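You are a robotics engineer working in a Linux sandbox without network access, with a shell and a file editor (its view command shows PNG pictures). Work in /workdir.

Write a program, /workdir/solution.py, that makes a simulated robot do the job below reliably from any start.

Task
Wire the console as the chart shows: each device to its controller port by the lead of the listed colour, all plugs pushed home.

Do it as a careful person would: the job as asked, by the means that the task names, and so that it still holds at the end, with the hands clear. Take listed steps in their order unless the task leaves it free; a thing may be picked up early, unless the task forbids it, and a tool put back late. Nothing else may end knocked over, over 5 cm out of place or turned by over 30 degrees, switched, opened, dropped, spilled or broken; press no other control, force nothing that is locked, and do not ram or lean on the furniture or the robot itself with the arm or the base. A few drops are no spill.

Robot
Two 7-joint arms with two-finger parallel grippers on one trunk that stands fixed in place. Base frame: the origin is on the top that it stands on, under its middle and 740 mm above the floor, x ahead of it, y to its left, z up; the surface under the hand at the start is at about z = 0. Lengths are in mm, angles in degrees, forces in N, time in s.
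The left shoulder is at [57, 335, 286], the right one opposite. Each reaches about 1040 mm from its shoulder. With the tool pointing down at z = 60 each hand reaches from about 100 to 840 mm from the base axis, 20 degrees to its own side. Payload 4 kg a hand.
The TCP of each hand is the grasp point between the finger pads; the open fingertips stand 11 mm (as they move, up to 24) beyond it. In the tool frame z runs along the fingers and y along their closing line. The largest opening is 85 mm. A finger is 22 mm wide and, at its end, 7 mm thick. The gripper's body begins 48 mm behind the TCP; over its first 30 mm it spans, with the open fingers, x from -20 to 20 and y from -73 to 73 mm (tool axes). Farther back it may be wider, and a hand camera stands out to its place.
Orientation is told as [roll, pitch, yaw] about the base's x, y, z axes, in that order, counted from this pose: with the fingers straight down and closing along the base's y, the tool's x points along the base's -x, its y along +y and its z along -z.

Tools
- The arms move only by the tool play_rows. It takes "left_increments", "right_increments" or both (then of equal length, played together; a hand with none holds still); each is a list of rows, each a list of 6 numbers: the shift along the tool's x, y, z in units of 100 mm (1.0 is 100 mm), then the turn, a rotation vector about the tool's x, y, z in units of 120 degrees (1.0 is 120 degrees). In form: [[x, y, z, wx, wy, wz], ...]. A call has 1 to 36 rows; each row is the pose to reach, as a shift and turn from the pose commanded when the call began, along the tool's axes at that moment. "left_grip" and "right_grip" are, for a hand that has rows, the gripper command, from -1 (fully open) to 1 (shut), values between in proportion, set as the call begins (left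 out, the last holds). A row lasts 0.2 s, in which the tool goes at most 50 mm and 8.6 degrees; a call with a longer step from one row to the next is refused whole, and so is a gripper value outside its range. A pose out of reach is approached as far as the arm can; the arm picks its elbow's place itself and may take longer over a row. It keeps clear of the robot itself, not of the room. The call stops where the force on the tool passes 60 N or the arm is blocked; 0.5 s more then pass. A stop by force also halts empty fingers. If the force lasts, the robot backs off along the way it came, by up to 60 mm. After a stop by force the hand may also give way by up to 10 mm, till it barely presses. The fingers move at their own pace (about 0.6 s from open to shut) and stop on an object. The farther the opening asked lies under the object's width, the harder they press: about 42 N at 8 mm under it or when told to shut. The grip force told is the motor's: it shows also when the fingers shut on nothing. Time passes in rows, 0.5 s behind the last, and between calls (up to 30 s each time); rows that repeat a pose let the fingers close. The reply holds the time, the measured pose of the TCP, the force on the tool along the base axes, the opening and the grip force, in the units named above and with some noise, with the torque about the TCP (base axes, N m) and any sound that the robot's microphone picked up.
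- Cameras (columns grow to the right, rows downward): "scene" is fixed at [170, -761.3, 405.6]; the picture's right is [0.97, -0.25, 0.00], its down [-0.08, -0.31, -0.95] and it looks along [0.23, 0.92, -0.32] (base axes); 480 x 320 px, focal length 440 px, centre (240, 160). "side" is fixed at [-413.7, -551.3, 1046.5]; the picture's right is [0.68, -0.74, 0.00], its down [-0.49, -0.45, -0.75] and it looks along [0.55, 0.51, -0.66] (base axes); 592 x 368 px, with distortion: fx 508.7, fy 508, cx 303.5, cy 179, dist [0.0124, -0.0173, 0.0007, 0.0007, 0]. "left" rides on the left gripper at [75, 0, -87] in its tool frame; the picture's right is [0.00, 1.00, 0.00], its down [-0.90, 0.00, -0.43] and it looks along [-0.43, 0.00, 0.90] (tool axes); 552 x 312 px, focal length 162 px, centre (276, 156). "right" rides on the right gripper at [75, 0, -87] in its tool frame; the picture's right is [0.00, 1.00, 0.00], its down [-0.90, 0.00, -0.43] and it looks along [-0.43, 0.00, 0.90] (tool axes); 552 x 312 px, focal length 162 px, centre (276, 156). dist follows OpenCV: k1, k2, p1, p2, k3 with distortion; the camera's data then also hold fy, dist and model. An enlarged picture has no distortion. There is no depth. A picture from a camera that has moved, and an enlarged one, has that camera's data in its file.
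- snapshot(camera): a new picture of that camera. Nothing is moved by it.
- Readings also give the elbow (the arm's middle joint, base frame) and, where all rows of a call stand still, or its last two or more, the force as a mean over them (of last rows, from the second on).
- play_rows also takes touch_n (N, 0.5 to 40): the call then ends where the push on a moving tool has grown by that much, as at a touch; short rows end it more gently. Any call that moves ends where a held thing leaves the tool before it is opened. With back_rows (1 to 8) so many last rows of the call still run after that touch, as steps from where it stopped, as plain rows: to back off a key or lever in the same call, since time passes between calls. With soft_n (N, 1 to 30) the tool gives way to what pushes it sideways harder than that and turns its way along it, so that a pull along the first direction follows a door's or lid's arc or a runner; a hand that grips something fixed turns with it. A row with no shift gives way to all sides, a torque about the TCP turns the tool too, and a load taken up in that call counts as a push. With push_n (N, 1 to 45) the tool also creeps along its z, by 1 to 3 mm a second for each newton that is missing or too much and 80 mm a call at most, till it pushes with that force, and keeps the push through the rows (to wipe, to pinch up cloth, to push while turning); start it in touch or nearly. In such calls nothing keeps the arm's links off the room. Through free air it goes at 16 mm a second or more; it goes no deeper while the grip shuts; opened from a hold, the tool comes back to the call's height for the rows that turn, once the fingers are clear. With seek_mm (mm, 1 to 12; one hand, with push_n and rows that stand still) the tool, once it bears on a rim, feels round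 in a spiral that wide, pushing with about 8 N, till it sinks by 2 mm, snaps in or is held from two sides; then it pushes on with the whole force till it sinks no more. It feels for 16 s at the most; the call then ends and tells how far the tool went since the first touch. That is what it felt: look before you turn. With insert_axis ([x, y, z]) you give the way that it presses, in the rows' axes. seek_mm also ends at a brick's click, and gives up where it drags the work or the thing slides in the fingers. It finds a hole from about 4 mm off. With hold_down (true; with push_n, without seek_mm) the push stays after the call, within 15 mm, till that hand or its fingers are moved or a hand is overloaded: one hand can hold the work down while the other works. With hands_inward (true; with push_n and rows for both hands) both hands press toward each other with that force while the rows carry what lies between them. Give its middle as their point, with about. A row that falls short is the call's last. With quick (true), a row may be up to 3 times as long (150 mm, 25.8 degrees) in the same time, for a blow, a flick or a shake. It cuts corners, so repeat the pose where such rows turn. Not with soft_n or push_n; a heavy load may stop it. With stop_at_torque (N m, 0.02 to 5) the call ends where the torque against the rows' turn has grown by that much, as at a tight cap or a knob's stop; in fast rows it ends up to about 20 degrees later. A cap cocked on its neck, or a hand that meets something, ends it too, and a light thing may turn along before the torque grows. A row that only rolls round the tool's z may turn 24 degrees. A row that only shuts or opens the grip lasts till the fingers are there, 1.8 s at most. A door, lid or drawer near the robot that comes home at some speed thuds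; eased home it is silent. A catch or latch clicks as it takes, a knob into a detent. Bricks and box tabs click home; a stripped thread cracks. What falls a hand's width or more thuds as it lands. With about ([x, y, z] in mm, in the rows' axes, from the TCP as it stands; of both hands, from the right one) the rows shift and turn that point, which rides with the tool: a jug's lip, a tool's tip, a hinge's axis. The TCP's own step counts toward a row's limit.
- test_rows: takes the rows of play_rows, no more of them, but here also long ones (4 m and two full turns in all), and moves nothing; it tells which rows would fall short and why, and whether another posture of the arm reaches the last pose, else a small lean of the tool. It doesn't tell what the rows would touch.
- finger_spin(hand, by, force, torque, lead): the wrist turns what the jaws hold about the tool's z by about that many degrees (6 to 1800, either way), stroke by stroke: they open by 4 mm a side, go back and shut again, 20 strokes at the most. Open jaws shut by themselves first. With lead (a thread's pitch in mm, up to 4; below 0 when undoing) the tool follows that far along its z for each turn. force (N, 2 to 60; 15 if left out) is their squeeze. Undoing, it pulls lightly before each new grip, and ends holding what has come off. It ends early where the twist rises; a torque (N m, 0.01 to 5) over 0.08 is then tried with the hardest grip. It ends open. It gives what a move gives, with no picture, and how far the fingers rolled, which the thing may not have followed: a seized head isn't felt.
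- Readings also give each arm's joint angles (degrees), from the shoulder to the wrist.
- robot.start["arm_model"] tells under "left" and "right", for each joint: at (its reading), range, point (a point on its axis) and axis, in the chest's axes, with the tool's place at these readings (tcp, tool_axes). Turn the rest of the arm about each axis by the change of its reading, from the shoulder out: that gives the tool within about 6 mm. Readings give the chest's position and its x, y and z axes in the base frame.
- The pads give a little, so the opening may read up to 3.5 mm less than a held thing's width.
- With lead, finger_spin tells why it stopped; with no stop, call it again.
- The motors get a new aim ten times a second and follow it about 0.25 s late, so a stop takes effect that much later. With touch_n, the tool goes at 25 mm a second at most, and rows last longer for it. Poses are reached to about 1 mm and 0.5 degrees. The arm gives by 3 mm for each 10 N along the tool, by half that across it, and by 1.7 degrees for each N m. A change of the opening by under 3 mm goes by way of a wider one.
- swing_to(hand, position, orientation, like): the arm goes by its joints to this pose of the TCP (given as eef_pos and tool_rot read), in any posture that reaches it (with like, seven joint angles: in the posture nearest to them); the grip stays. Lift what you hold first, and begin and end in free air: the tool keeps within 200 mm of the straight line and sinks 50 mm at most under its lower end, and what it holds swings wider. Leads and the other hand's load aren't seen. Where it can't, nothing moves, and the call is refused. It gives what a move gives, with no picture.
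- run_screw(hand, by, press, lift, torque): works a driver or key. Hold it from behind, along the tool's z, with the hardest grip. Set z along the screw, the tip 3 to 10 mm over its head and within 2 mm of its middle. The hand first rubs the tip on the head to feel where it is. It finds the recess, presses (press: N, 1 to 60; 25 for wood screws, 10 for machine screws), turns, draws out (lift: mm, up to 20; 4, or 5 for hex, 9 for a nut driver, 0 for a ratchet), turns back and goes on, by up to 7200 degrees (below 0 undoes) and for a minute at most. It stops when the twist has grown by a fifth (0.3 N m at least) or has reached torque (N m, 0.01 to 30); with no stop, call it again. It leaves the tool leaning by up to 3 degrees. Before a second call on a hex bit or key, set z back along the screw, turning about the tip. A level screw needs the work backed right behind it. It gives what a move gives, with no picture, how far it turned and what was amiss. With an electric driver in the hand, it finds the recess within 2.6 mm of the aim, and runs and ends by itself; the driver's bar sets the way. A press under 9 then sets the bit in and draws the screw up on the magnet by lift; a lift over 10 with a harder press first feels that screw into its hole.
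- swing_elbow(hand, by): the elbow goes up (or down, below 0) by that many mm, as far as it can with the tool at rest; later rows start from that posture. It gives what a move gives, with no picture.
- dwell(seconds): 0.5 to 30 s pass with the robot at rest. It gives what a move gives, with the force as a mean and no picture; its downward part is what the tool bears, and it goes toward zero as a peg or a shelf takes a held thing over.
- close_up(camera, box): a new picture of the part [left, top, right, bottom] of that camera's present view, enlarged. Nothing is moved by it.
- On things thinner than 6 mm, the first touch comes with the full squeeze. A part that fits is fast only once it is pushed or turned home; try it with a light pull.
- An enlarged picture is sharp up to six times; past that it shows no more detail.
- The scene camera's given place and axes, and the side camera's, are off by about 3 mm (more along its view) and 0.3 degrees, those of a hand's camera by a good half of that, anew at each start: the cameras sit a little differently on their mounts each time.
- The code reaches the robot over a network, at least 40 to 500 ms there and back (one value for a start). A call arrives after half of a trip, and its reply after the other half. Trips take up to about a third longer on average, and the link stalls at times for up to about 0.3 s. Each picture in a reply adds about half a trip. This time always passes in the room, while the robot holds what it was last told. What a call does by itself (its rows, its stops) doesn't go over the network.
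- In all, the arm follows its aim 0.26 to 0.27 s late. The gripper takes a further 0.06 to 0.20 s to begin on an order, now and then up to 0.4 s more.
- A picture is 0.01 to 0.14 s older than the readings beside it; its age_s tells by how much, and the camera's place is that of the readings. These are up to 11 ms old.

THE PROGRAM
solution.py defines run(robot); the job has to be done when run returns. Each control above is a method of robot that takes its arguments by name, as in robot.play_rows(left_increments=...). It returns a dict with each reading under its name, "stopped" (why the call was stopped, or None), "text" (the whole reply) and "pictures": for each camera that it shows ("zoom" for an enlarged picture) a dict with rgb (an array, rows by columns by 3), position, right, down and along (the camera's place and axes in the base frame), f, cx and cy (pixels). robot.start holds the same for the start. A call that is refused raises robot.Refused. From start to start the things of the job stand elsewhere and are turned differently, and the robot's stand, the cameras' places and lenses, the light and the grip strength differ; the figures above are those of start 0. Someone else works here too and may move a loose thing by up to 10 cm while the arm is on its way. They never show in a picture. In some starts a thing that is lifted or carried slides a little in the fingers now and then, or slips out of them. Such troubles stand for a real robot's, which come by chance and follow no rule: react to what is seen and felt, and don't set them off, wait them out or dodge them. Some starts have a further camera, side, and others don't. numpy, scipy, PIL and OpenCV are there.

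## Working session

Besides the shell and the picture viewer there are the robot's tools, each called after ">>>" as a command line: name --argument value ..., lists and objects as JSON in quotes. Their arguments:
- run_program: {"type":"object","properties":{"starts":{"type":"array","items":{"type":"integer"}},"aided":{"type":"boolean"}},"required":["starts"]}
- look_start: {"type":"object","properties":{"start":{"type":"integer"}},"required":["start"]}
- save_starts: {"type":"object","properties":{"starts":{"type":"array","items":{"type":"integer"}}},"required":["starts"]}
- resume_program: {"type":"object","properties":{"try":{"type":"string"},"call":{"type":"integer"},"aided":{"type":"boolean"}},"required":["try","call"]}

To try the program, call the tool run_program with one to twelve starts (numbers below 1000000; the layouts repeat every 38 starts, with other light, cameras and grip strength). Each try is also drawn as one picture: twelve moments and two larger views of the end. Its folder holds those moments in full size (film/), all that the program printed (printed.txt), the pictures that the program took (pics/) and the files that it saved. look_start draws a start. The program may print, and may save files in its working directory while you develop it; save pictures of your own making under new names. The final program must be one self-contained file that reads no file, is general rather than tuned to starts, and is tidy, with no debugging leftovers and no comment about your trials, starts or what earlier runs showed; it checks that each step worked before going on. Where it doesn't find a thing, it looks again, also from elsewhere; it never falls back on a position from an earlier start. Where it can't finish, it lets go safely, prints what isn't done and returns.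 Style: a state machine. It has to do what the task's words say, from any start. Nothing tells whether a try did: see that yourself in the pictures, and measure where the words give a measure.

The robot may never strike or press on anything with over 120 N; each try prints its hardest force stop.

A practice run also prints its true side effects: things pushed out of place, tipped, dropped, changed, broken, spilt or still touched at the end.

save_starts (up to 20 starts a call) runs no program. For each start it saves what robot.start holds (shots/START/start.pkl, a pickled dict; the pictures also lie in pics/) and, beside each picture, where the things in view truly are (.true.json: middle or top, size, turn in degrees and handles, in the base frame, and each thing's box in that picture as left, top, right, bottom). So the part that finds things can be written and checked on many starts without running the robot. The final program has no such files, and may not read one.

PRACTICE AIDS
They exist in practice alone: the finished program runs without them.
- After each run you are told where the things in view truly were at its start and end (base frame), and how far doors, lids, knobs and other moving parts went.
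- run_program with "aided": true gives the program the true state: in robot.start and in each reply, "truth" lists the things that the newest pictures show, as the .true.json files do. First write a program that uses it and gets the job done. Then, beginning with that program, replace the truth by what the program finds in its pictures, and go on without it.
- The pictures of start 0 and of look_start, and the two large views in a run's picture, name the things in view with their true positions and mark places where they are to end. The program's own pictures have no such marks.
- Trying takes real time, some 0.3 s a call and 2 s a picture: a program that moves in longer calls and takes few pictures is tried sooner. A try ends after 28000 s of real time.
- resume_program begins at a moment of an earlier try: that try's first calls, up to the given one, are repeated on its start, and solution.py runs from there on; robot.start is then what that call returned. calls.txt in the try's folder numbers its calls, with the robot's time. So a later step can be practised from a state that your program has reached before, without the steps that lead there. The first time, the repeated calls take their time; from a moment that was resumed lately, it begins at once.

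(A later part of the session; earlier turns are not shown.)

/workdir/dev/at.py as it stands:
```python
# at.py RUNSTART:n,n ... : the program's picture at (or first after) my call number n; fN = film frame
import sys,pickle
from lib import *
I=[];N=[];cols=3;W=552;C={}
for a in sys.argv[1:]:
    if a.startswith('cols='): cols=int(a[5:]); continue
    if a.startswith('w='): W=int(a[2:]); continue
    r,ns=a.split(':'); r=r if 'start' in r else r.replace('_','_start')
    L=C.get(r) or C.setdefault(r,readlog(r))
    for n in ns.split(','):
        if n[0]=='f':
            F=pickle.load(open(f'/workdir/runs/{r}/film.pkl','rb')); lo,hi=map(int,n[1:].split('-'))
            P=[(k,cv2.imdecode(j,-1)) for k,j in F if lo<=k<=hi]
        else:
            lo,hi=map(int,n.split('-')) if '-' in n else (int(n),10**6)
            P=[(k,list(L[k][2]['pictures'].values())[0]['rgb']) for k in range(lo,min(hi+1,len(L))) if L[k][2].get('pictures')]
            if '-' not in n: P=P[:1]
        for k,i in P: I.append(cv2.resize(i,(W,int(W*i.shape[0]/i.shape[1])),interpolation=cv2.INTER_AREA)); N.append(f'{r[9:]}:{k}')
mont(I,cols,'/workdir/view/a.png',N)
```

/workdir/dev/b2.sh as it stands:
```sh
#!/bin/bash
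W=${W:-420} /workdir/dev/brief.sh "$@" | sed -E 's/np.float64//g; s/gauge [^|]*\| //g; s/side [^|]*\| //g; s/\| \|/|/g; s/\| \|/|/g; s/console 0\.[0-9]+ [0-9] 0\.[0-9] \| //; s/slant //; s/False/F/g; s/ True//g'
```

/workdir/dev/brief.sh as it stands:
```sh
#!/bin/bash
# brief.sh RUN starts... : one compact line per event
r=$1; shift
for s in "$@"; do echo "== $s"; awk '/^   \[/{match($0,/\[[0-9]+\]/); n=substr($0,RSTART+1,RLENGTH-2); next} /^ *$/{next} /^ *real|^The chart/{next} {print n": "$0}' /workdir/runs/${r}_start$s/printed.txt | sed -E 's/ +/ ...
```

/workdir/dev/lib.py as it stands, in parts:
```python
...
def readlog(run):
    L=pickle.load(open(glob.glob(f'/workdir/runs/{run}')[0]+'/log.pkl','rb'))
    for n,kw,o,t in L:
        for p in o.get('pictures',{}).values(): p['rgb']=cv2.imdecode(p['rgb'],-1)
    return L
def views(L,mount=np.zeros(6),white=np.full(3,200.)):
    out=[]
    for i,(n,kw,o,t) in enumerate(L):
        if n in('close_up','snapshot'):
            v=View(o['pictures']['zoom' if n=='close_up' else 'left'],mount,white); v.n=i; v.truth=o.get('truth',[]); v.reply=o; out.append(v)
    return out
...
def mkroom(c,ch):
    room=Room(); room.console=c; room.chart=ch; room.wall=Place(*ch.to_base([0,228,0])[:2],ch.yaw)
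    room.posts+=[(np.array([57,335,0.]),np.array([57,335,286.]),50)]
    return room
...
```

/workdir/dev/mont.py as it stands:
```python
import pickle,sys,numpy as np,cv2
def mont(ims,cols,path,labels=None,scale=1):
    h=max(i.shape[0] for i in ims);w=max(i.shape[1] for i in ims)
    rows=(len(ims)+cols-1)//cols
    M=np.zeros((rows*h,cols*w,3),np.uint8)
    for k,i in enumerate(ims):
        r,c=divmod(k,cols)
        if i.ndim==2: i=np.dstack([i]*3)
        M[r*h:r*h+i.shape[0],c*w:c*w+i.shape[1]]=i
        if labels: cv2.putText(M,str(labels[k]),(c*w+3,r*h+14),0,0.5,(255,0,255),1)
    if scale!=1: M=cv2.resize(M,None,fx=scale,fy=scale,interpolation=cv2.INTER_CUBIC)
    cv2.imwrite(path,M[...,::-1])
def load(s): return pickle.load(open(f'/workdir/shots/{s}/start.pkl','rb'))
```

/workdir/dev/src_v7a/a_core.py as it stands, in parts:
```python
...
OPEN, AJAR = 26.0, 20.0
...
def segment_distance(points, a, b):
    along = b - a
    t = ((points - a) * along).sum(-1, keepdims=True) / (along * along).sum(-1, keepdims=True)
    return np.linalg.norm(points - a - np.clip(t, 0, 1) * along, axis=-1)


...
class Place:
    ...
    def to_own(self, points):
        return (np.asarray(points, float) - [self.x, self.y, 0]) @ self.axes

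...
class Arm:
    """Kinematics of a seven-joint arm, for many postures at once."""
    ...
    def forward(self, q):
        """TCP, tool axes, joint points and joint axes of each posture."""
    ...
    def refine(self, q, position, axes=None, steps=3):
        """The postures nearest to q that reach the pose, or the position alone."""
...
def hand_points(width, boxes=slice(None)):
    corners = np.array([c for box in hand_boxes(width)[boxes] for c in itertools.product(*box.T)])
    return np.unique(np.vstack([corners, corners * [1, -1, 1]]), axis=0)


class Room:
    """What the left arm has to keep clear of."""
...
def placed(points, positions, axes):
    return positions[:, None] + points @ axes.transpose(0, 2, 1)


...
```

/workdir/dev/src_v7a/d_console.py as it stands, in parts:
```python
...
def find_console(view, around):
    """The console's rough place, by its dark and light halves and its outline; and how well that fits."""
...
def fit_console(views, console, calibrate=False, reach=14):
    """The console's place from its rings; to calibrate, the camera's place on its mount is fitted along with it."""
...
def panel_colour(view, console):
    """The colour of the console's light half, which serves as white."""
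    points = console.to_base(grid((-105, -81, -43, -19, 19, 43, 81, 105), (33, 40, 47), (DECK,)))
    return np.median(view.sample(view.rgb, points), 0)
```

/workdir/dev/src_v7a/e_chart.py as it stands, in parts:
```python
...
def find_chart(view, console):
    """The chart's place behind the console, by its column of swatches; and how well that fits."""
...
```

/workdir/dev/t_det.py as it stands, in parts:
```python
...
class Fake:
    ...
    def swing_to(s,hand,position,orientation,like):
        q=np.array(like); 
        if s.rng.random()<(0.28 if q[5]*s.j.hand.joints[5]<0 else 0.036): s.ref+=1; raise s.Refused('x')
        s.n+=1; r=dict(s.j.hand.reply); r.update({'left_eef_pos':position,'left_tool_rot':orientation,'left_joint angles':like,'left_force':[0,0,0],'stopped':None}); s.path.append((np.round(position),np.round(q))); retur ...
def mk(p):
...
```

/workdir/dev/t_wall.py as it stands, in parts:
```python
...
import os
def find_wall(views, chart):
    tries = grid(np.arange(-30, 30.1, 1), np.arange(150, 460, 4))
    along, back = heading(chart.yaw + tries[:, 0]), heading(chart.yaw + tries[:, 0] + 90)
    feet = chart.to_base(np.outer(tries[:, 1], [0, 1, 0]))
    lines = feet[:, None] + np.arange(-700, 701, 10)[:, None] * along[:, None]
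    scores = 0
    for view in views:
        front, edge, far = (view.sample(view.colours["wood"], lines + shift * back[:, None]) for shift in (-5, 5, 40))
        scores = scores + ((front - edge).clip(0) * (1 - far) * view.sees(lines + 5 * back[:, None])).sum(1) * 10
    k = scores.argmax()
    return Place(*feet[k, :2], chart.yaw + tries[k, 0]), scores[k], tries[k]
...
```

View /workdir/view/a.png

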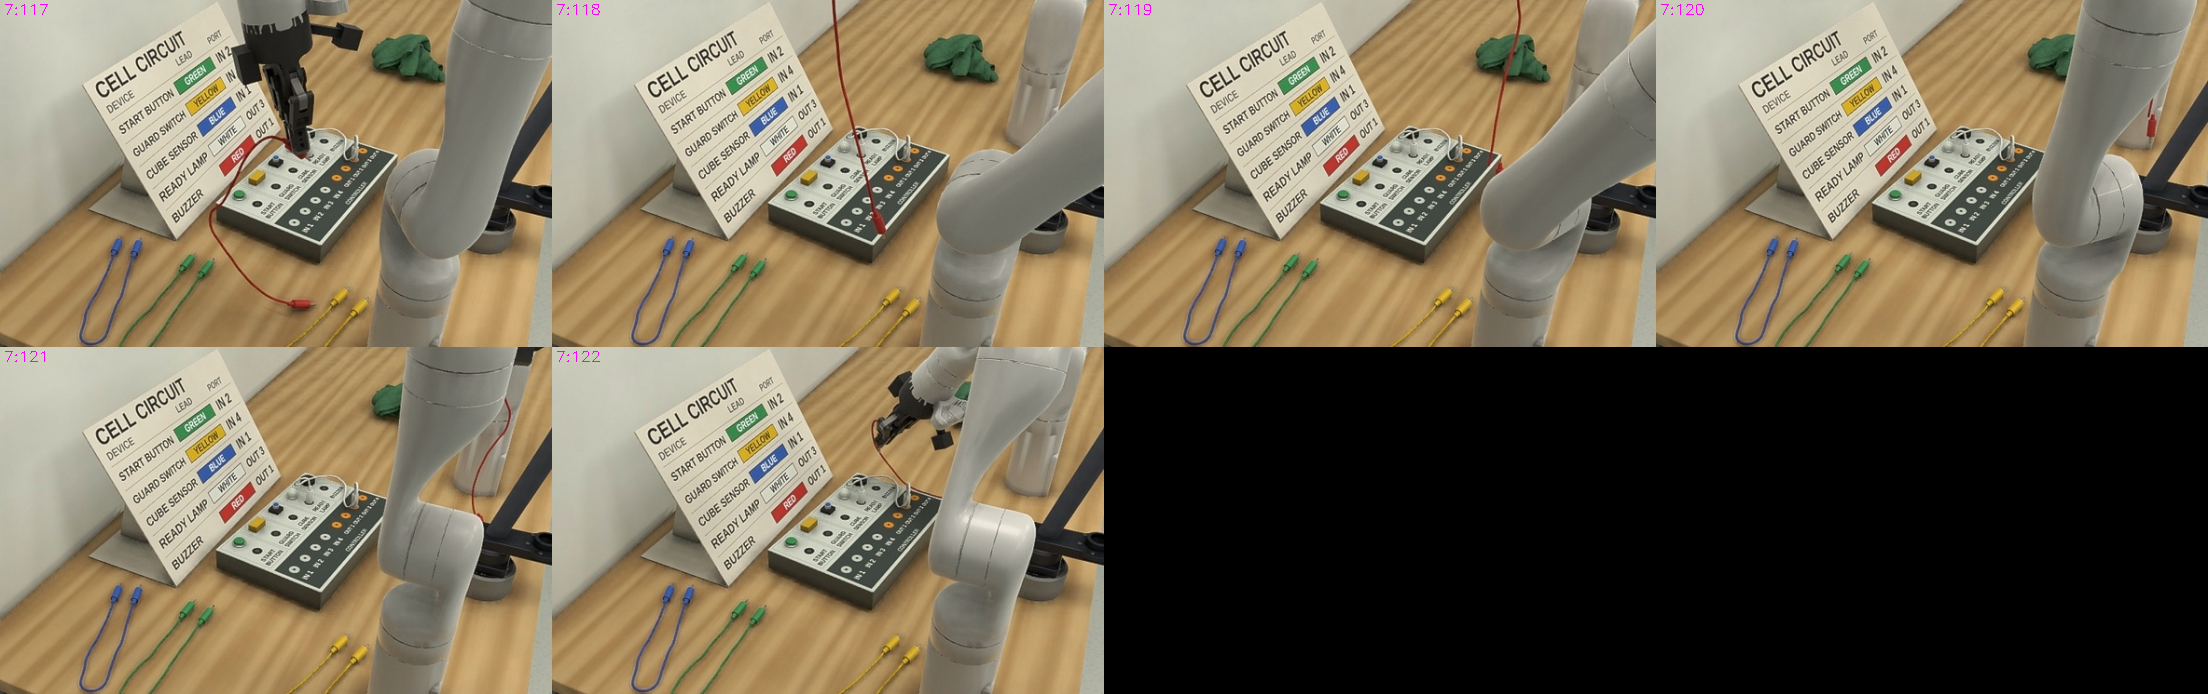

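```bash
cd /workdir/dev; cat > t_gap.py <<'E'
from lib import *
import os
src=open('t_wall.py').read(); exec(src[src.index('def find_wall'):src.index('I=[]')].replace('find_wall','fw'))
for r in sorted(sum([glob.glob(f'/workdir/runs/{a}*') for a in sys.argv[1:]],[])):
    r=os.path.basename(r); L=readlog(r); V=views(L[:12])
    c,_=find_console(V[0],[330,90]); c,_=fit_console(V[:1],c); w=panel_colour(V[0],c)
    V=views(L[:12],white=w); ch=find_chart(V[2],c)[0]; W=fw(V[:2],ch)[0]
    room=mkroom(c,ch); room.wall=W; arm=Arm(L[0][2],'left'); ra=Arm(L[0][2],'right')
    ns=[n for n,l in enumerate(L) if 'left_joint angles' in l[2] and n>4]
    Q=np.array([L[n][2]['left_joint angles'] for n in ns]); tcp,tool,J,_=arm.forward(Q)
    Jr=ra.forward(np.array(L[ns[5]][2]['right_joint angles'])); jr=Jr[2][0]
    sh=np.linspace(0,1,12)[:,None]
    links=np.concatenate([J[:,3,None]+0.4*sh*(arm.shoulder-J[:,3,None]),J[:,3,None]+sh*(J[:,5,None]-J[:,3,None]),J[:,5,None]+0.55*sh*(tcp[:,None]-J[:,5,None])],1)
    hp=placed(hand_points(OPEN,slice(2,None)),tcp,tool)
    mast=lambda p:np.min([segment_distance(p,a,b)-r for a,b,r in room.posts[:4]],0)
    right=lambda p:np.min([segment_distance(p,a,b)-r for a,b,r in [(jr[0]*[1,1,0],jr[1],55),(jr[1],jr[3],55),(jr[3],jr[5],55),(jr[5],Jr[0][0],100)]],0)
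    r2=mkroom(c,ch); r2.posts=[(np.array([9e3,0,0]),np.array([9e3,1,0]),1)]
    out=[]
    for name,f in (('mast',mast),('right',right),('wall',lambda p:-W.to_own(p)[...,1]),('chart',r2.to_things),('ground',room.to_ground)):
        a=f(links).min(1)-50; b=f(hp).min(1)
        out.append(f"{name} {a.min():.0f}@{ns[a.argmin()]}{L[ns[a.argmin()]][0][0]}/{b.min():.0f}")
    print(r,*out,sep='  ')
E
python3 t_gap.py 017 018
```

```text
017_start1  mast 18@188p/14  right 36@63s/22  wall 108@296p/100  chart 11@296p/18  ground 24@153p/8
017_start22  mast 4@257p/15  right 8@410p/26  wall 64@169p/113  chart 15@169p/11  ground 18@282p/1
017_start3  mast 31@9s/63  right 46@117s/30  wall 100@271p/129  chart 59@271p/34  ground 25@218p/9
017_start5  mast 34@370s/43  right 20@372s/27  wall 107@313p/132  chart 43@120s/20  ground 16@187p/8
017_start6  mast 56@435s/77  right 28@437s/30  wall 95@370p/158  chart 43@370p/20  ground 22@296p/11
017_start7  mast 4@134p/34  right 21@457s/20  wall 136@104p/123  chart 61@104p/56  ground 24@77p/-4
017_start8  mast 35@62p/20  right 33@123s/38  wall 136@230p/114  chart 83@335p/57  ground 24@255p/7
017_start9  mast 55@34s/35  right 27@469s/29  wall 88@288p/76  chart 31@288p/4  ground 27@60p/19
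018_start1  mast 17@168p/17  right 21@125s/29  wall 117@256p/98  chart 101@423p/69  ground 23@285p/7
018_start10  mast 21@137s/34  right 23@55s/18  wall 120@250p/94  chart 64@60s/80  ground 22@209p/6
018_start11  mast 28@62p/29  right 30@136s/21  wall 85@246s/101  chart 97@342p/70  ground 30@350p/-2
018_start13  mast 45@692s/75  right 13@387p/27  wall 171@654p/137  chart 124@221p/73  ground 24@662p/9
018_start14  mast 11@222s/24  right 20@256s/21  wall 112@477s/117  chart 103@82p/69  ground 35@113p/6
018_start15  mast 27@66p/26  right 44@141s/36  wall 60@373p/16  chart 35@453p/52  ground 19@253p/10
018_start16  mast -7@282s/24  right 16@192p/25  wall -16@248s/-14  chart 35@571p/21  ground 25@429p/4
018_start7  mast 3@114p/34  right 22@368s/41  wall 140@341s/122  chart 69@183s/54  ground 16@187p/6
```

```bash
cd /workdir/dev; python3 - <<'E'
from lib import *
E=[]
for r in sorted(glob.glob('/workdir/runs/01[78]*')):
    r=r.split('/')[-1]; L=readlog(r); arm=Arm(L[0][2],'left'); q0=None; room=Room()
    for n,(name,kw,o,t) in enumerate(L):
        if 'left_joint angles' not in o: continue
        q=np.array(o['left_joint angles'])
        if name=='swing_to' and kw['hand']=='left':
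            d=np.linalg.norm(arm.forward(q)[2][0,3]-arm.forward(np.array(kw['like']))[2][0,3])
            if d>25 and not o['stopped']: print('swing off',r,n,round(d),np.round(q),np.round(kw['like']))
            q0=q; k=0
        elif q0 is not None and name=='play_rows':
            tcp,tool,J,_=arm.forward(q); p=arm.refine(q0,tcp[0],tool[0],4); Jp=arm.forward(p)[2]; k+=1
            E.append((np.linalg.norm(Jp[0,3]-J[0,3]),np.linalg.norm(arm.forward(q0)[2][0,3]-J[0,3]),k,min(abs(q[5]),abs(q0[5])) if q[5]*q0[5]>0 else 0,r,n,q0,q,p[0]))
e=np.array([x[:4] for x in E]); print(len(e),np.percentile(e[:,0],[50,90,99,100]),np.percentile(e[:,1],[50,90,99,100]))
for lo,hi in((0,5),(5,10),(10,20),(20,40),(40,200)):
    m=(e[:,3]>=lo)&(e[:,3]<hi); print(lo,hi,m.sum(),np.percentile(e[m,0],[50,90,99,100]))
for x in E:
    if (x[4],x[5]) in (('017_start7',134),('018_start7',114),('017_start22',257),('017_start22',410),('018_start13',387)): print(x[4:6],round(x[0]),*[np.round(v) for v in x[6:]])
E
grep -E "^\s+\[(278|279|28[0-9]|29[0-3])\]" ../runs/018_start16/printed.txt | cut -c1-130
```

```text
swing off 017_start6 82 31 [-104.  -43.  -62.  113.  150.  -85.  129.] [-101.  -39.  -65.  113.  152.  -82.  124.]
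swing off 017_start9 82 30 [-94. -35. -64. 114. 154. -77. 138.] [-97. -39. -62. 114. 151. -80. 143.]
swing off 018_start13 625 171 [-18. -52. -65. 135.  68.  69. 108.] [-31. -72. -50. 135.  55.  41. 127.]
swing off 018_start14 429 75 [ 17.  46. -82. 137.  52.  99. 139.] [ 16.  56. -91. 137.  50. 109. 129.]
swing off 018_start16 282 316 [-58. -47.  30. 137. 115. -96.  91.] [ -9. -66.  17. 137. 130. -43.  58.]
swing off 018_start16 287 308 [-48. -50.  42. 137. 116. -93.  95.] [ -5. -73.  22. 137. 133. -42.  61.]
swing off 018_start16 293 166 [-13. -59.  41. 137. 121. -61.  91.] [  8. -72.  29. 137. 140. -37.  65.]
swing off 018_start16 296 115 [-11. -53.  30. 137. 123. -55.  84.] [  6. -60.  25. 137. 137. -39.  65.]
swing off 018_start16 297 351 [ 63. -46. -36. 129.  94.  89.  70.] [ 11. -70. -15. 130.  82.  21.  73.]
swing off 018_start16 298 147 [ 37. -50. -33. 130.  66.  70.  57.] [ 16. -60. -27. 130.  54.  47.  73.]
3080 [  1.92   6.2   19.41 189.82] [ 62.34 102.17 134.06 187.06]
0 5 22 [  1.5    7.43 151.77 189.82]
5 10 17 [ 1.25  5.3  17.36 19.32]
10 20 108 [ 2.03  7.76 31.02 31.97]
20 40 606 [ 2.39 13.15 36.73 48.14]
40 200 2327 [ 1.75  5.42 10.58 21.37]
('017_start22', 257) 5 [ 62.  37. -35. 130.  73.  78.  14.] [ 72.  51. -31. 129.  76.  78.  -3.] [ 71.  52. -32. 129.  77.  78.  -3.]
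('017_start22', 410) 0 [ 65.  41. -14.  92.  15.  29.  -6.] [ 66.  45. -14.  85.  15.  32.  -6.] [ 66.  45. -14.  85.  15.  32.  -6.]
('017_start7', 134) 7 [ 90.  25.  19. 116.  50.  25.  86.] [109.  47.  47. 122.  62.  -3.  60.] [110.  48.  49. 122.  71.  -4.  51.]
('018_start13', 387) 0 [  69.   60.    0.   63.   30.   94. -145.] [  67.   55.    1.   69.   31.   94. -144.] [  67.   55.    1.   69.   31.   94. -144.]
('018_start7', 114) 9 [ 90.  25.  19. 116.  49.  25.  86.] [109.  47.  47. 122.  54.  -2.  68.] [111.  48.  49. 122.  71.  -3.  51.]
   [278] t=645.5 (4) swing l [218.2, 332.9, 521.6] F [-0.1, 0.5, -0.4] w 12.8 q [-25, -36, 11, 97, 159, -98, 48] hardest press of 
   [279] swing_to REFUSED it found no way there; nothing moved
   [280] swing_to REFUSED it found no way there; nothing moved
   [281] swing_to REFUSED it found no way there; nothing moved
   [282] t=650.8 (6) swing l [258.8, 286.0, 539.3] F [0.1, -0.2, 0.3] w 12.8 q [-58, -47, 30, 137, 115, -96, 91] hardest press of 
   [283] swing_to REFUSED it found no way there; nothing moved
   [284] swing_to REFUSED it found no way there; nothing moved
   [285] swing_to REFUSED it found no way there; nothing moved
   [286] swing_to REFUSED it found no way there; nothing moved
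   [287] t=653.2 (3) swing l [221.8, 304.8, 563.4] F [0.8, 0.3, -0.5] w 12.8 q [-48, -50, 42, 137, 116, -93, 95] hardest press of 
   [288] swing_to REFUSED it found no way there; nothing moved
   [289] swing_to REFUSED it found no way there; nothing moved
   [290] swing_to REFUSED it found no way there; nothing moved
   [291] swing_to REFUSED it found no way there; nothing moved
   [292] swing_to REFUSED it found no way there; nothing moved
   [293] t=656.8 (6) swing l [241.0, 337.1, 552.2] F [0.3, -0.2, -0.4] w 12.8 q [-13, -59, 41, 137, 121, -61, 91] hardest press of
```

```bash
cd /workdir/dev; grep -E -A1 "^\s+\[(28[2-9]|29[0-1])\]" ../runs/017_start9/printed.txt | cut -c1-130 | uniq; grep -E -A1 "^\s+\[(16[4-9]|17[0-1])\]" ../runs/017_start22/printed.txt | cut -c1-130 | uniq;  grep -E -A1 "^\s+\[(37[0-5])\]" ../runs/018_start15/printed.txt | cut -c1-130 | uniq
```

```text
   [282] close_up
   ring [ 0.4 -0.2]
   [283] t=695.9 (3) play_ l [342.6, 104.8, 96.0] F [0.4, -0.6, -0.7] w 12.7 q [37, 48, 14, 88, -18, 82, -5]
   [284] t=698.0 (5) play_ l [342.7, 105.5, 86.6] F [-0.3, 1.1, -1.0] w 12.7 q [37, 49, 14, 88, -18, 81, -5] stopped in row 7 (lef
   feel 4.5 
   [285] t=700.0 (3) play_ l [343.4, 105.4, 72.6] F [-0.1, 1.4, 19.6] w 12.7 q [37, 51, 13, 88, -19, 80, -4] heard: snap
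   depth 18.2 [ 0.5 -0.7] 0.7 True
   [286] close_up
   seat 0.25 0.37 0.37
--
   [287] t=702.4 (2) play_ l [343.4, 105.4, 72.6] F [-0.1, 0.5, -0.5] w 21.6 q [37, 51, 13, 88, -19, 80, -4]
   [288] t=703.7 (1) play_ l [371.0, 99.9, 99.9] F [0.0, 0.0, 0.3] w 21.6 q [36, 50, 13, 82, -18, 86, -5]
   [289] t=705.0 (1) play_ l [369.1, 99.1, 175.2] F [-0.2, -0.2, 0.0] w 21.6 q [36, 44, 14, 79, -16, 95, -8]
   [290] t=712.6 (4) swing l [334.3, -147.1, 232.8] F [-1.0, -0.2, -0.5] w 21.6 q [42, 43, -30, 62, 12, 82, 112]
   [291] close_up
   found [(258.0, 53.0, 6.0, -4)]
   [164] t=406.3 (3) play_ l [341.2, 149.6, 83.2] F [-0.1, -1.0, -0.4] w 12.8 q [-7, 54, -23, 96, -13, 72, -34] stopped in row 6 (
   feel 3.6 
   [165] t=408.2 (3) play_ l [341.5, 149.8, 79.1] F [-1.5, -1.6, 2.9] w 12.8 q [-7, 55, -23, 96, -13, 72, -34]
   thrust 6 7.6 [-0.3  0.4]
   [166] t=410.0 (3) play_ l [341.5, 149.9, 71.8] F [-0.5, 0.6, 26.8] w 12.8 q [-7, 57, -23, 95, -13, 72, -33] heard: snap
   depth 14.5 [-0.2  0.3] 1.3 True
   [167] close_up
   seat 0.25 0.27 0.27
--
   [168] t=411.9 (1) play_ l [341.5, 149.9, 71.7] F [-0.5, 0.1, 0.0] w 22.4 q [-7, 57, -23, 95, -13, 72, -33]
   [169] t=413.2 (1) play_ l [372.0, 167.7, 89.0] F [0.4, -0.2, 0.4] w 22.4 q [-8, 56, -22, 90, -12, 78, -33]
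   [170] t=414.4 (1) play_ l [372.5, 166.6, 165.1] F [-0.2, -0.2, 0.2] w 22.4 q [-8, 48, -23, 88, -14, 86, -36]
   [171] t=424.0 (4) swing l [325.5, 88.5, 327.7] F [-0.5, 0.1, 0.1] w 22.4 q [-6, 13, -42, 94, -8, 78, 127]
   [172] close_up
   [370] t=759.6 (3) swing l [432.3, 202.9, 591.2] F [0.2, -0.2, 0.3] w 3.1 q [46, -5, -4, 75, 41, 90, 118]
   [371] t=763.8 (7) swing l [458.2, 206.2, 429.6] F [0.4, -0.9, 0.1] w 3.1 q [17, 15, 0, 67, 0, 98, 63]
   [372] t=767.5 (7) swing l [698.3, 122.9, 88.7] F [-0.4, 0.6, 0.1] w 3.1 q [25, 62, 20, 46, -18, 75, 10]
   laying 1 [-400.  320.] 113 58
   [373] t=769.0 (3) play_ l [725.8, 113.6, 44.3] F [0.6, 0.8, 0.4] w 3.1 q [23, 70, 19, 35, -19, 77, 8]
   [374] t=770.9 (4) play_ l [724.8, 113.5, 25.3] F [0.5, 0.8, 0.3] w 3.1 q [23, 71, 19, 36, -19, 75, 9]
   [375] t=772.1 (2) play_ l [724.8, 113.5, 25.4] F [-0.6, 0.1, 0.4] w 17.4 q [23, 71, 19, 36, -19, 75, 9]
   [376] t=773.4 (2) play_ l [724.6, 114.1, 100.8] F [0.6, 0.4, -1.9] w 17.4 q [22, 67, 19, 31, -18, 83, 8]
```

```bash
cd /workdir/dev; W=330 ./b2.sh 018 14 | head -24 | cut -c1-330; grep -n -B22 -A3 "choke_up" ../runs/018_start13/printed.txt | cut -c1-200
```

```text
== 14
| found [(-215 18 -5), (-212 53 -5)]
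29: T white at [-212 53] 35 c121  | landing READY LAMP [80 -200] -86 | over {} | feel 5.1 | depth 16.4 tips 1.5 spring -0.1 | HOME READY LAMP. | found [(54 -138 -140)] | Unplugging the lead, as the hand has no room at the white plug. | landing O
94: T white at [142 -335] 90 c58 F  | laying 1 [100 -300] -92 374 | drift -2 | found [(99 -298 -94)] | detour 0.6
110: T white at [99 -298] 35 c182  | gauge 0.35 [1.3 1.2 -0.7] 22
123: !! 'gauge': the hand has no room at READY LAMP. | laying 2 [380 -80] -12 88 | Unplugging the lead, as no loose white plug is found. | landing READY LAMP [140 -180] -70 | over {} | feel 5.4 | depth 16.6 tips 4.5 spring -0.1 | HOME READY LAMP. | found [(15
176: T white at [152 -150] 110 c55 F  | laying 5 [152 -150] -129 7 | drift -2 | found [(151 -149 -130)] | Unplugging the lead, as the hand has no room at the white plug. | landing OUT 3 [140 -320] -81 | over {} | feel 4.3 | thrust 6 9.1 [-0.4 0.6] | dept
222: T white at [137 -268] 110 c150 F  | laying 1 [100 -280] -92 766 | drift -42 | found [(96 -286 -134)]
236: T white at [96 -286] 90 c36 F  | laying 2 [100 -280] -52 1096 | drift -5 | found [(95 -284 -57)]
250: T white at [95 -284] 90 c19 F  | laying 3 [140 -320] -52 1024 | drift -7 | found [(140 -320 -59)]
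267: T white at [140 -320] 35 c160  | detour 0.6 | over {} | feel 6.2 | depth 15.9 tips 5.4 spring 0.1 | HOME READY LAMP. | found [(-222 -12 -1), (-224 -47 -2)]
315: T red at [-222 -12] 30 c191  | landing BUZZER [100 -220] -95 | over {} | ring {} | swept F | over {} | ring {} | feel 4.7 | depth 16.9 tips 2.7 spring -0.1 | HOME BUZZER. | found [(129 -208 -104)] | detour 0.6
353: T red at [129 -208] 50 c211  | detour 0.6 | detour 0.6 | over {} | feel 4.4 | thrust 6 8.0 [-1 -0.3] | depth 18.0 tips 1.9 spring -0.1 | HOME OUT 1. | found [(-243 -110 -33), (-251 64 26)]
395: T yellow at [-243 -110] 35 c170  | landing IN 4 [-260 -100] -166 | over {} | feel 2.5 | thrust 6 8.4 [-0.6 -0.1] | depth 18.8 tips 2.0 spring -0.0 | HOME IN 4. | found [(-263 -76 -174)] | detour 0.6 | detour 1.0 | detour 1.6
430: T yellow at [-263 -76] 50 c362  | detour 0.6 | detour 1.0 | over {} | ring {} | swept F | over {} | swept F | over {} | feel 1.9 | thrust 6 7.6 [-1 0.8] | depth 14.7 tips 5.4 spring 0.1 | HOME GUARD SWITCH. | f
477: T blue at [-208 195] 42 c263  | landing IN 1 [-380 -60] -175 | over {} | feel 3.7 | thrust 6 7.8 [-0.1 0.3] | depth 16.0 tips 3.1 spring -0.2 | HOME IN 1. | found [(-457 -59 -169)]
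506: T blue at [-457 -59] 35 c178  | detour 0.6 | over {} | feel 0.9 | thrust 6 1.1 [0.8 -0.3] | thrust 4 7.9 [1.2 1] | depth 16.3 tips 0.6 spring 0.0 | HOME CUBE SENSOR. | found [(-241 90 -7), (-240 124 -2)]
541: T green at [-241 90] 30 c405  | landing IN 2 [-340 -60] -175 | over {'yellow': 0.19} | ring {} | swept F | over {'yellow': 0.06} | ring {} | feel 3.8 | thrust 6 7.8 [-0 0.3] | depth 17.6 tips 2.5 spring 0.1 | HOME IN 2. | found [(-355 -56 -167)]
576: T green at [-355 -56] 42 c292  | over {'yellow': 0.07} | feel 2.2 | thrust 6 7.6 [-0.6 -0] | depth 16.8 tips 2.2 spring -0.1 | HOME START BUTTON. | heights [(2.0), (1.0), (0.0), (-1.0), (0.0
617: The console is wired as the chart shows.
472-   [359] t=657.9 (1) play_ l [388.4, 18.2, 92.0] F [0.9, 0.0, 0.3] w 12.8 q [34, 32, -2, 110, -20, 34, -97]
473-   [360] t=665.4 (16) play_ l [385.3, 12.8, 92.5] F [-0.4, 1.1, 0.3] w 12.8 q [35, 33, -1, 109, -21, 34, -98]
474-   swept False
475-   [361] t=666.6 (2) play_ l [386.6, 11.4, 97.7] F [-0.4, -0.8, -0.1] w 12.8 q [35, 32, -1, 109, -21, 36, -98]
476-   [362] close_up
477-   over {}
478-   ring {}
479-   [363] t=667.9 (2) play_ l [386.1, 12.0, 94.4] F [0.5, 0.5, 0.4] w 12.8 q [35, 32, -1, 109, -21, 35, -98]
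480-   [364] t=669.2 (3) play_ l [386.9, 12.1, 92.2] F [-0.1, 0.0, 2.0] w 12.8 q [35, 33, -1, 109, -21, 35, -98] stopped in row 4 (left hand): the force on the tool changed by as much as was asked; th
481-   feel -2.0
482-   [365] t=671.5 (5) play_ l [387.1, 11.2, 91.4] F [-1.6, 1.2, 6.0] w 12.8 q [35, 33, -1, 109, -21, 34, -97]
483-   thrust 6 -1.2 [-0.9  0.4]
484-   [366] t=681.4 (26) play_ l [386.6, 12.1, 85.5] F [0.4, -0.1, 1.0] w 12.8 q [35, 33, -1, 110, -22, 33, -97] the left tool went since the first touch: [-0.6, 0.8, -5.8] stopped in row 8 (left han
485-   thrust 4 4.7 [-0.1 -0.3]
486-   [367] t=683.7 (6) play_ l [386.7, 7.0, 72.1] F [-6.2, -0.8, 29.2] w 12.8 q [35, 35, -2, 110, -23, 31, -96]
487-   [368] close_up
488-   [369] t=686.1 (5) play_ l [386.5, 11.8, 72.5] F [-0.5, 1.5, -0.4] w 12.8 q [35, 35, -1, 110, -22, 31, -96]
489-   depth 18.0 tips 0.7 spring 0.3 False  
490-   [370] t=687.4 (3) play_ l [386.5, 11.7, 72.5] F [-0.3, -0.3, 0.2] w 22.4 q [35, 35, -1, 110, -22, 31, -96]
491-   [371] t=688.8 (3) play_ l [386.1, 11.9, 84.6] F [0.2, 0.6, -0.4] w 22.4 q [35, 33, -1, 110, -22, 33, -97]
492-   [372] t=690.0 (3) play_ l [386.1, 11.9, 84.3] F [1.1, -0.7, -0.8] w 0.0 q [35, 34, -1, 110, -22, 33, -97]
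493-   [373] t=691.3 (2) play_ l [386.1, 11.9, 84.3] F [0.5, 0.6, -0.1] w 20.1 q [35, 34, -1, 110, -22, 33, -97]
494:Setback in 'choke_up': the blue plug slipped out of the fingers.
495-   [374] t=692.7 (2) play_ l [386.1, 11.9, 84.2] F [0.8, -1.0, 0.2] w 22.0 q [35, 34, -1, 110, -22, 33, -97]
496-   [375] t=694.5 (2) play_ l [385.7, 12.2, 158.6] F [-0.7, -0.3, -0.5] w 22.0 q [38, 26, 2, 105, -19, 45, -101]
497-   [376] t=697.2 (2) swing l [261.9, 0.7, 344.2] F [-1.2, -0.4, 0.8] w 22.0 q [54, 7, -3, 92, -1, 76, -77]
```

```bash
cd /workdir/dev; sed -n 452,471p ../runs/018_start13/printed.txt | cut -c1-150;  sed -n 484p ../runs/018_start13/printed.txt | cut -c150-500; python3 at.py 018_13:349-380 cols=4 w=414
```

```text
   [345] t=631.1 (4) swing l [288.3, -46.4, 282.5] F [-0.8, 1.0, 0.2] w 12.8 q [57, 18, -31, 104, 47, 68, 72]
   [346] t=634.0 (6) swing l [289.2, -39.8, 192.2] F [0.4, 0.2, 0.6] w 12.8 q [54, 19, -30, 123, 66, 43, 67]
   [347] t=636.0 (4) swing l [369.6, 5.1, 171.4] F [0.0, -0.8, -0.2] w 12.8 q [44, 22, -26, 125, 75, 40, 61]
   side -90 cost 79
   [348] close_up
   rings 1
   [349] close_up
   [350] t=637.5 (2) play_ l [369.9, 5.0, 146.3] F [-0.3, 0.2, -0.2] w 12.8 q [46, 26, -24, 127, 82, 39, 53]
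   [351] close_up
   gauge 0.28 [-11.5   1.4  -0.9] -22
   [352] t=646.2 (17) swing l [378.2, 9.2, 209.2] F [1.1, 0.8, -0.5] w 12.8 q [45, 17, -13, 111, 31, 42, -24]
   [353] t=651.3 (11) swing l [387.0, 11.6, 171.1] F [0.2, -0.2, -0.7] w 12.8 q [38, 25, 2, 104, -18, 48, -102]
   side 180 cost 92
   [354] t=652.6 (3) play_ l [385.2, 13.0, 126.9] F [-0.2, -0.2, 0.8] w 12.8 q [35, 29, -1, 107, -19, 40, -100]
   [355] t=654.4 (5) play_ l [386.9, 12.3, 97.2] F [0.2, -0.3, -0.6] w 12.8 q [35, 32, -2, 109, -20, 35, -98]
   [356] close_up
   over {}
   ring {}
   [357] t=655.5 (2) play_ l [387.7, 18.7, 97.2] F [0.3, 0.7, 0.1] w 12.8 q [34, 32, -2, 109, -20, 35, -98]
   [358] t=657.0 (4) play_ l [388.4, 18.4, 92.0] F [-1.2, -0.1, 0.2] w 12.8 q [34, 32, -2, 110, -20, 34, -97] stopped in row 5 (left hand): the force 
h: [-0.6, 0.8, -5.8] stopped in row 8 (left hand): it sank and bears again, or is held from two sides; the commanded pose is now the measured one
```

View /workdir/view/a.png

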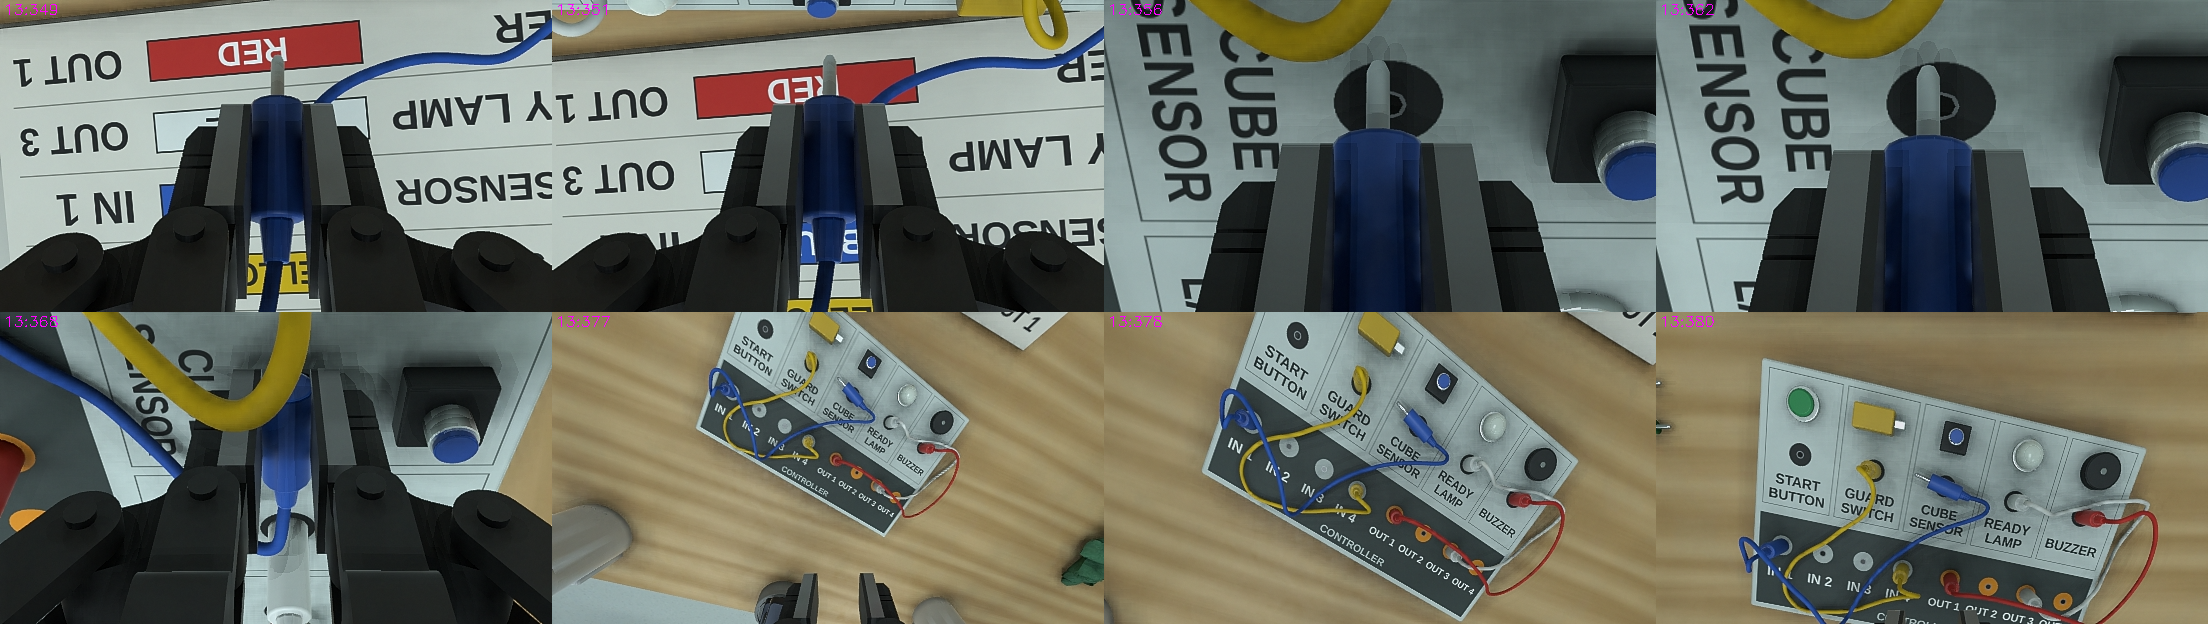

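```bash
cd /workdir/dev; python3 - <<'E'
import glob,re,numpy as np
A=[]
for f in sorted(glob.glob('/workdir/runs/01[5-8]*/printed.txt')):
    n=0; rows=open(f).read().split('\n')
    for i,l in enumerate(rows):
        m=re.match(r'\s+\[(\d+)\]',l)
        if m: n=int(m[1])
        m=re.match(r'\s+gauge (\S+) \[(.*)\] (\S+)',l)
        if m:
            d=[float(x) for x in m[2].split()]; A.append((float(m[1]),*d,float(m[3])))
            nxt=[x.strip()[:40] for x in rows[i+1:i+45] if re.match(r'\s*(feel|thrust|depth|Setback|gauge|The )',x)][:4]
            if abs(A[-1][-1])>7 or A[-1][0]<0.29: print(f.split('/')[3],n,l.strip(),nxt)
A=np.array(A); print(len(A),np.percentile(A,[1,5,25,50,75,95,99],axis=0).round(2))
E
ls t_*.py
```

```text
015_start0 71 gauge 0.36 [-2.4 -0.3  5.5] -11 ['feel 4.2', 'depth 15.4 [-2.1 -0.4] 1.6 True', 'The white plug is home in OUT 3.', "Setback in 'lay_down': no good place is "]
015_start0 220 gauge 0.43 [ 3.2  0.  -5.5] 14 ['feel -0.0 [11.3 -0.5]', 'depth 0.7 [ 9.9 -0.7] 0.9 False', 'gauge 0.45 [ 2.2 -0.1 -5. ] 10', "Setback in 'gauge': the hand has no room"]
015_start0 240 gauge 0.45 [ 2.2 -0.1 -5. ] 10 ["Setback in 'gauge': the hand has no room", 'gauge 0.38 [0.6 1.4 2.1] -2', 'feel 1.6 [-0.3 -0.4]', 'depth 14.3 [0.3 0.2] 3.8 True']
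015_start2 128 gauge 0.46 [-7.1  0.2 -1.3] -8 ["Setback in 'gauge': the hand has no room", 'gauge 0.37 [-0.9  0.   1.3] -1', 'feel 0.9 [ 0.7 -1.2]', 'depth 14.0 [ 1.8 -0.9] 2.5 True']
015_start2 276 gauge 0.44 [ 2.8 -0.7 -8.5] 20 ["Setback in 'gauge': the hand has no room", 'gauge 0.32 [1.8 0.  0.7] 2']
015_start4 97 gauge 0.26 [ 3.7  1.4 -2.2] 11 ['feel 0.3 [ 1.9 -0.2]', 'depth 13.6 [ 1.7 -2.3] 3.9 True', 'The red plug is home in BUZZER.', 'gauge 0.24 [-6.4 -0.6 -7.8] -3']
015_start4 123 gauge 0.24 [-6.4 -0.6 -7.8] -3 ['feel -0.5 [2.4 0.4]', 'depth 13.1 [-0.8 -1.9] 2.3 True', 'The red plug is home in OUT 1.']
015_start4 303 gauge 0.35 [ 11.1   0.  -15.5] 38 ["Setback in 'gauge': the hand has no room", 'gauge 0.25 [-5.4  1.  -8.2] -3']
015_start4 328 gauge 0.25 [-5.4  1.  -8.2] -3 ['feel -0.5 [ 2.9 -0.3]', 'depth 13.2 [ 2.7 -1.2] 3.0 True', 'The blue plug is home in CUBE SENSOR.']
015_start5 83 gauge 0.34 [  5.4   0.3 -15.6] 26 ["Setback in 'gauge': the hand has no room", 'gauge 0.34 [1.3 0.8 0.7] -2', 'feel 0.9 [-0.5 -0.6]', 'depth 17.8 [ 0.1 -0.7] 7.1 True']
015_start5 143 gauge 0.29 [ 6.3 -1.2 -6.7] 19 ["Setback in 'gauge': the hand has no room"]
015_start5 180 gauge 0.31 [ 3.8 -1.4 -1.2] 11 ['feel 1.3 [-0.1  0.3]', 'depth 4.1 [-5.1 -1.1] 1.2 False', 'gauge 0.4 [-4.3 -0.5 -1.1] -6', 'feel 2.3 [-1.5 -0.1]']
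015_start5 555 gauge 0.41 [ 1.4  0.5 -6.3] 8 ['feel 4.9', 'depth 11.6 [ 2.3 -1.1] 8.5 False', 'gauge 0.46 [ 1.1 -0.7 -2.8] 7', 'feel 3.0 [-8.3  0.7]']
015_start5 613 gauge 0.26 [  2.8  -0.6 -15.5] 32 ['feel 1.2 [ 0.5 -0.5]', 'depth -0.7 [-7.   7.3] 2.4 False', 'gauge 0.25 [-2.2  0.8 -6.2] 4', "Setback in 'gauge': it can't be seen how"]
015_start5 638 gauge 0.25 [-2.2  0.8 -6.2] 4 ["Setback in 'gauge': it can't be seen how", "Setback in 'approach': the hand has no r", "Setback in 'regrip': the hand was stoppe"]
015_start5 750 gauge 0.28 [-7.3  0.4 -7.4] 2 ['feel 4.7', 'depth 8.0 [-1.9  2.2] 3.9 False', 'gauge 0.39 [ 0.7 -1.  -0.2] -2', 'feel 0.9 [ 0.6 -0. ]']
015_start5 815 gauge 0.35 [-8.1 -1.   0.2] -16 ['feel 1.0 [-0.5 -0.7]', 'depth 15.4 [-3.6  0.1] 1.0 True', 'The green plug is home in IN 2.']
015_start6 151 gauge 0.41 [-6.1 -0.5 -0.6] -8 ['feel 0.4 [ 0.7 -0.2]', 'depth 4.6 [5.4 4.1] 2.4 False', 'gauge 0.4 [-2.7  0.2 -3. ] -3', "Setback in 'gauge': the hand has no room"]
015_start6 377 gauge 0.45 [-1.   0.2 -4.8] 8 ['feel 0.5 [2.6 0.8]', 'depth 11.6 [-1.6  1.5] 2.1 False', 'gauge 0.47 [-1.  -0.5 -0.5] 0', 'feel 0.6 [ 0.8 -0.2]']
015_start6 482 gauge 0.41 [  4.3  -0.1 -11.3] 21 ["Setback in 'gauge': the hand has no room"]
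017_start1 69 gauge 0.3 [-2.   1.4  2.5] -9 ['feel 4.3', 'thrust 6 7.0 [-0.6  0.3]', 'depth 13.5 [ 0.2 -0.2] 1.2 False', 'depth 9.8 [0.7 0.2] 0.7 False']
017_start22 63 gauge 0.38 [-4.1 -0.6  1.8] -11 ['feel 2.2 [-0.8 -0.3]', 'thrust 6 6.4 [-1.3  0.6]', 'depth 14.9 [-1.   0.5] 0.9 True', 'The white plug is home in OUT 3.']
017_start22 234 gauge 0.43 [ 3.5  1.4 -2.8] 13 ['feel -0.7 [10.4 -0.3]', 'feel -0.9 [ 7.3 -0.6]', 'thrust 6 -0.7 [-3.3  0.1]', 'thrust 4 5.5 [-10.7   1.5]']
017_start3 187 gauge 0.24 [ 6.9  1.2 -5. ] 17 ['feel 1.0 [ 0.3 -0.1]', 'thrust 6 1.3 [-0.7 -0.8]', 'thrust 4 7.8 [-1.9 -1.6]', 'depth 14.6 [-1.6 -1.8] 0.3 True']
017_start6 163 gauge 0.4 [  8.1  -0.3 -13.3] 26 ["Setback in 'gauge': the hand has no room", 'gauge 0.39 [1.6 0.4 1.6] 1', 'feel 4.6', 'depth 19.0 [-0.8 -0.4] 0.6 True']
017_start7 90 gauge 0.33 [11.   0.1  2.7] 11 ['feel 0.6 [1.2 0. ]', 'feel 0.9 [-0.6  0.1]', 'thrust 6 1.1 [ 0.3 -0.3]', 'thrust 4 7.8 [-3.6  1.4]']
017_start7 290 gauge 0.49 [-4.6 -0.1  2.7] -14 ['feel 5.3', 'depth 15.5 [-0.6 -0.1] 1.0 True', 'The blue plug is home in IN 1.']
017_start7 424 gauge 0.44 [-5.1  1.1  2.8] -16 ['feel 6.0', 'depth 14.7 [ 0.5 -0.2] 0.7 True', 'The green plug is home in IN 2.']
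018_start1 144 gauge 0.35 [-2.4 -0.6  2.9] -9 ['feel 0.6', 'thrust 6 0.9 [0.3 0.6]', 'thrust 4 8.6 [-2.3 -1. ]', 'depth 14.7 tips 5.4 spring -0.0 True']
018_start1 230 gauge 0.32 [-7.4  0.2  2.9] -19 ['feel 1.6', 'thrust 6 2.0 [-0.6  0.1]', 'thrust 4 9.5 [-2.3  0.2]', 'depth 16.5 tips 2.3 spring 0.1 True']
018_start10 299 gauge 0.37 [-2.9 -1.1 -1. ] -15 ['feel 1.9', 'thrust 6 6.6 [0.6 0.7]', 'depth 13.0 tips 4.6 spring 0.1 True', 'The blue plug is home in IN 1.']
018_start11 298 gauge 0.37 [-3.8  1.4  3.4] -16 ['feel 2.0', 'thrust 6 6.6 [-0.6  0.3]', 'depth 17.5 tips 4.2 spring 0.1 True', 'The blue plug is home in IN 1.']
018_start13 351 gauge 0.28 [-11.5   1.4  -0.9] -22 ['feel -2.0', 'thrust 6 -1.2 [-0.9  0.4]', 'thrust 4 4.7 [-0.1 -0.3]', 'depth 18.0 tips 0.7 spring 0.3 False']
018_start14 123 gauge 0.35 [ 1.3  1.2 -0.7] 22 ["Setback in 'gauge': the hand has no room"]
018_start14 445 gauge 0.4 [-4.6  1.1  3.1] -13 ['feel 1.9', 'thrust 6 7.6 [-1.   0.8]', 'depth 14.7 tips 5.4 spring 0.1 True', 'The yellow plug is home in GUARD SWITCH.']
018_start16 409 gauge 0.43 [-5.9 -0.3  4.8] -17 ['feel 3.1', 'thrust 6 7.7 [-1.1  0.4]', 'depth 17.2 tips 7.0 spring 0.1 True', 'The blue plug is home in IN 1.']
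018_start7 315 gauge 0.26 [-9.7  1.2 -2.6] 10 ['feel 1.2', 'thrust 6 7.1 [-0.1 -0.9]', 'depth 17.8 tips 1.5 spring 0.0 True', 'The green plug is home in START BUTTON.']
290 [[  0.25  -7.48  -1.4  -13.54 -16.11]
 [  0.31  -4.21  -1.3   -4.91  -7.1 ]
 [  0.37  -0.57  -0.4   -0.6   -1.  ]
 [  0.4    0.4    0.3    0.3    0.  ]
 [  0.43   1.5    1.     1.4    2.  ]
 [  0.47   3.26   1.4    2.9   10.  ]
 [  0.52   7.03   1.4    4.8   26.  ]]
t_aim.py
t_cal.py
t_ch.py
t_col.py
t_con.py
t_det.py
t_gap.py
t_held.py
t_held2.py
t_ins.py
t_lay.py
t_map.py
t_pass.py
t_pin.py
t_pl.py
t_pl2.py
t_plan.py
t_r.py
t_r2.py
t_reb.py
t_ref.py
t_seat.py
t_tab.py
t_touch.py
t_wall.py
t_why.py
t_x.py
```

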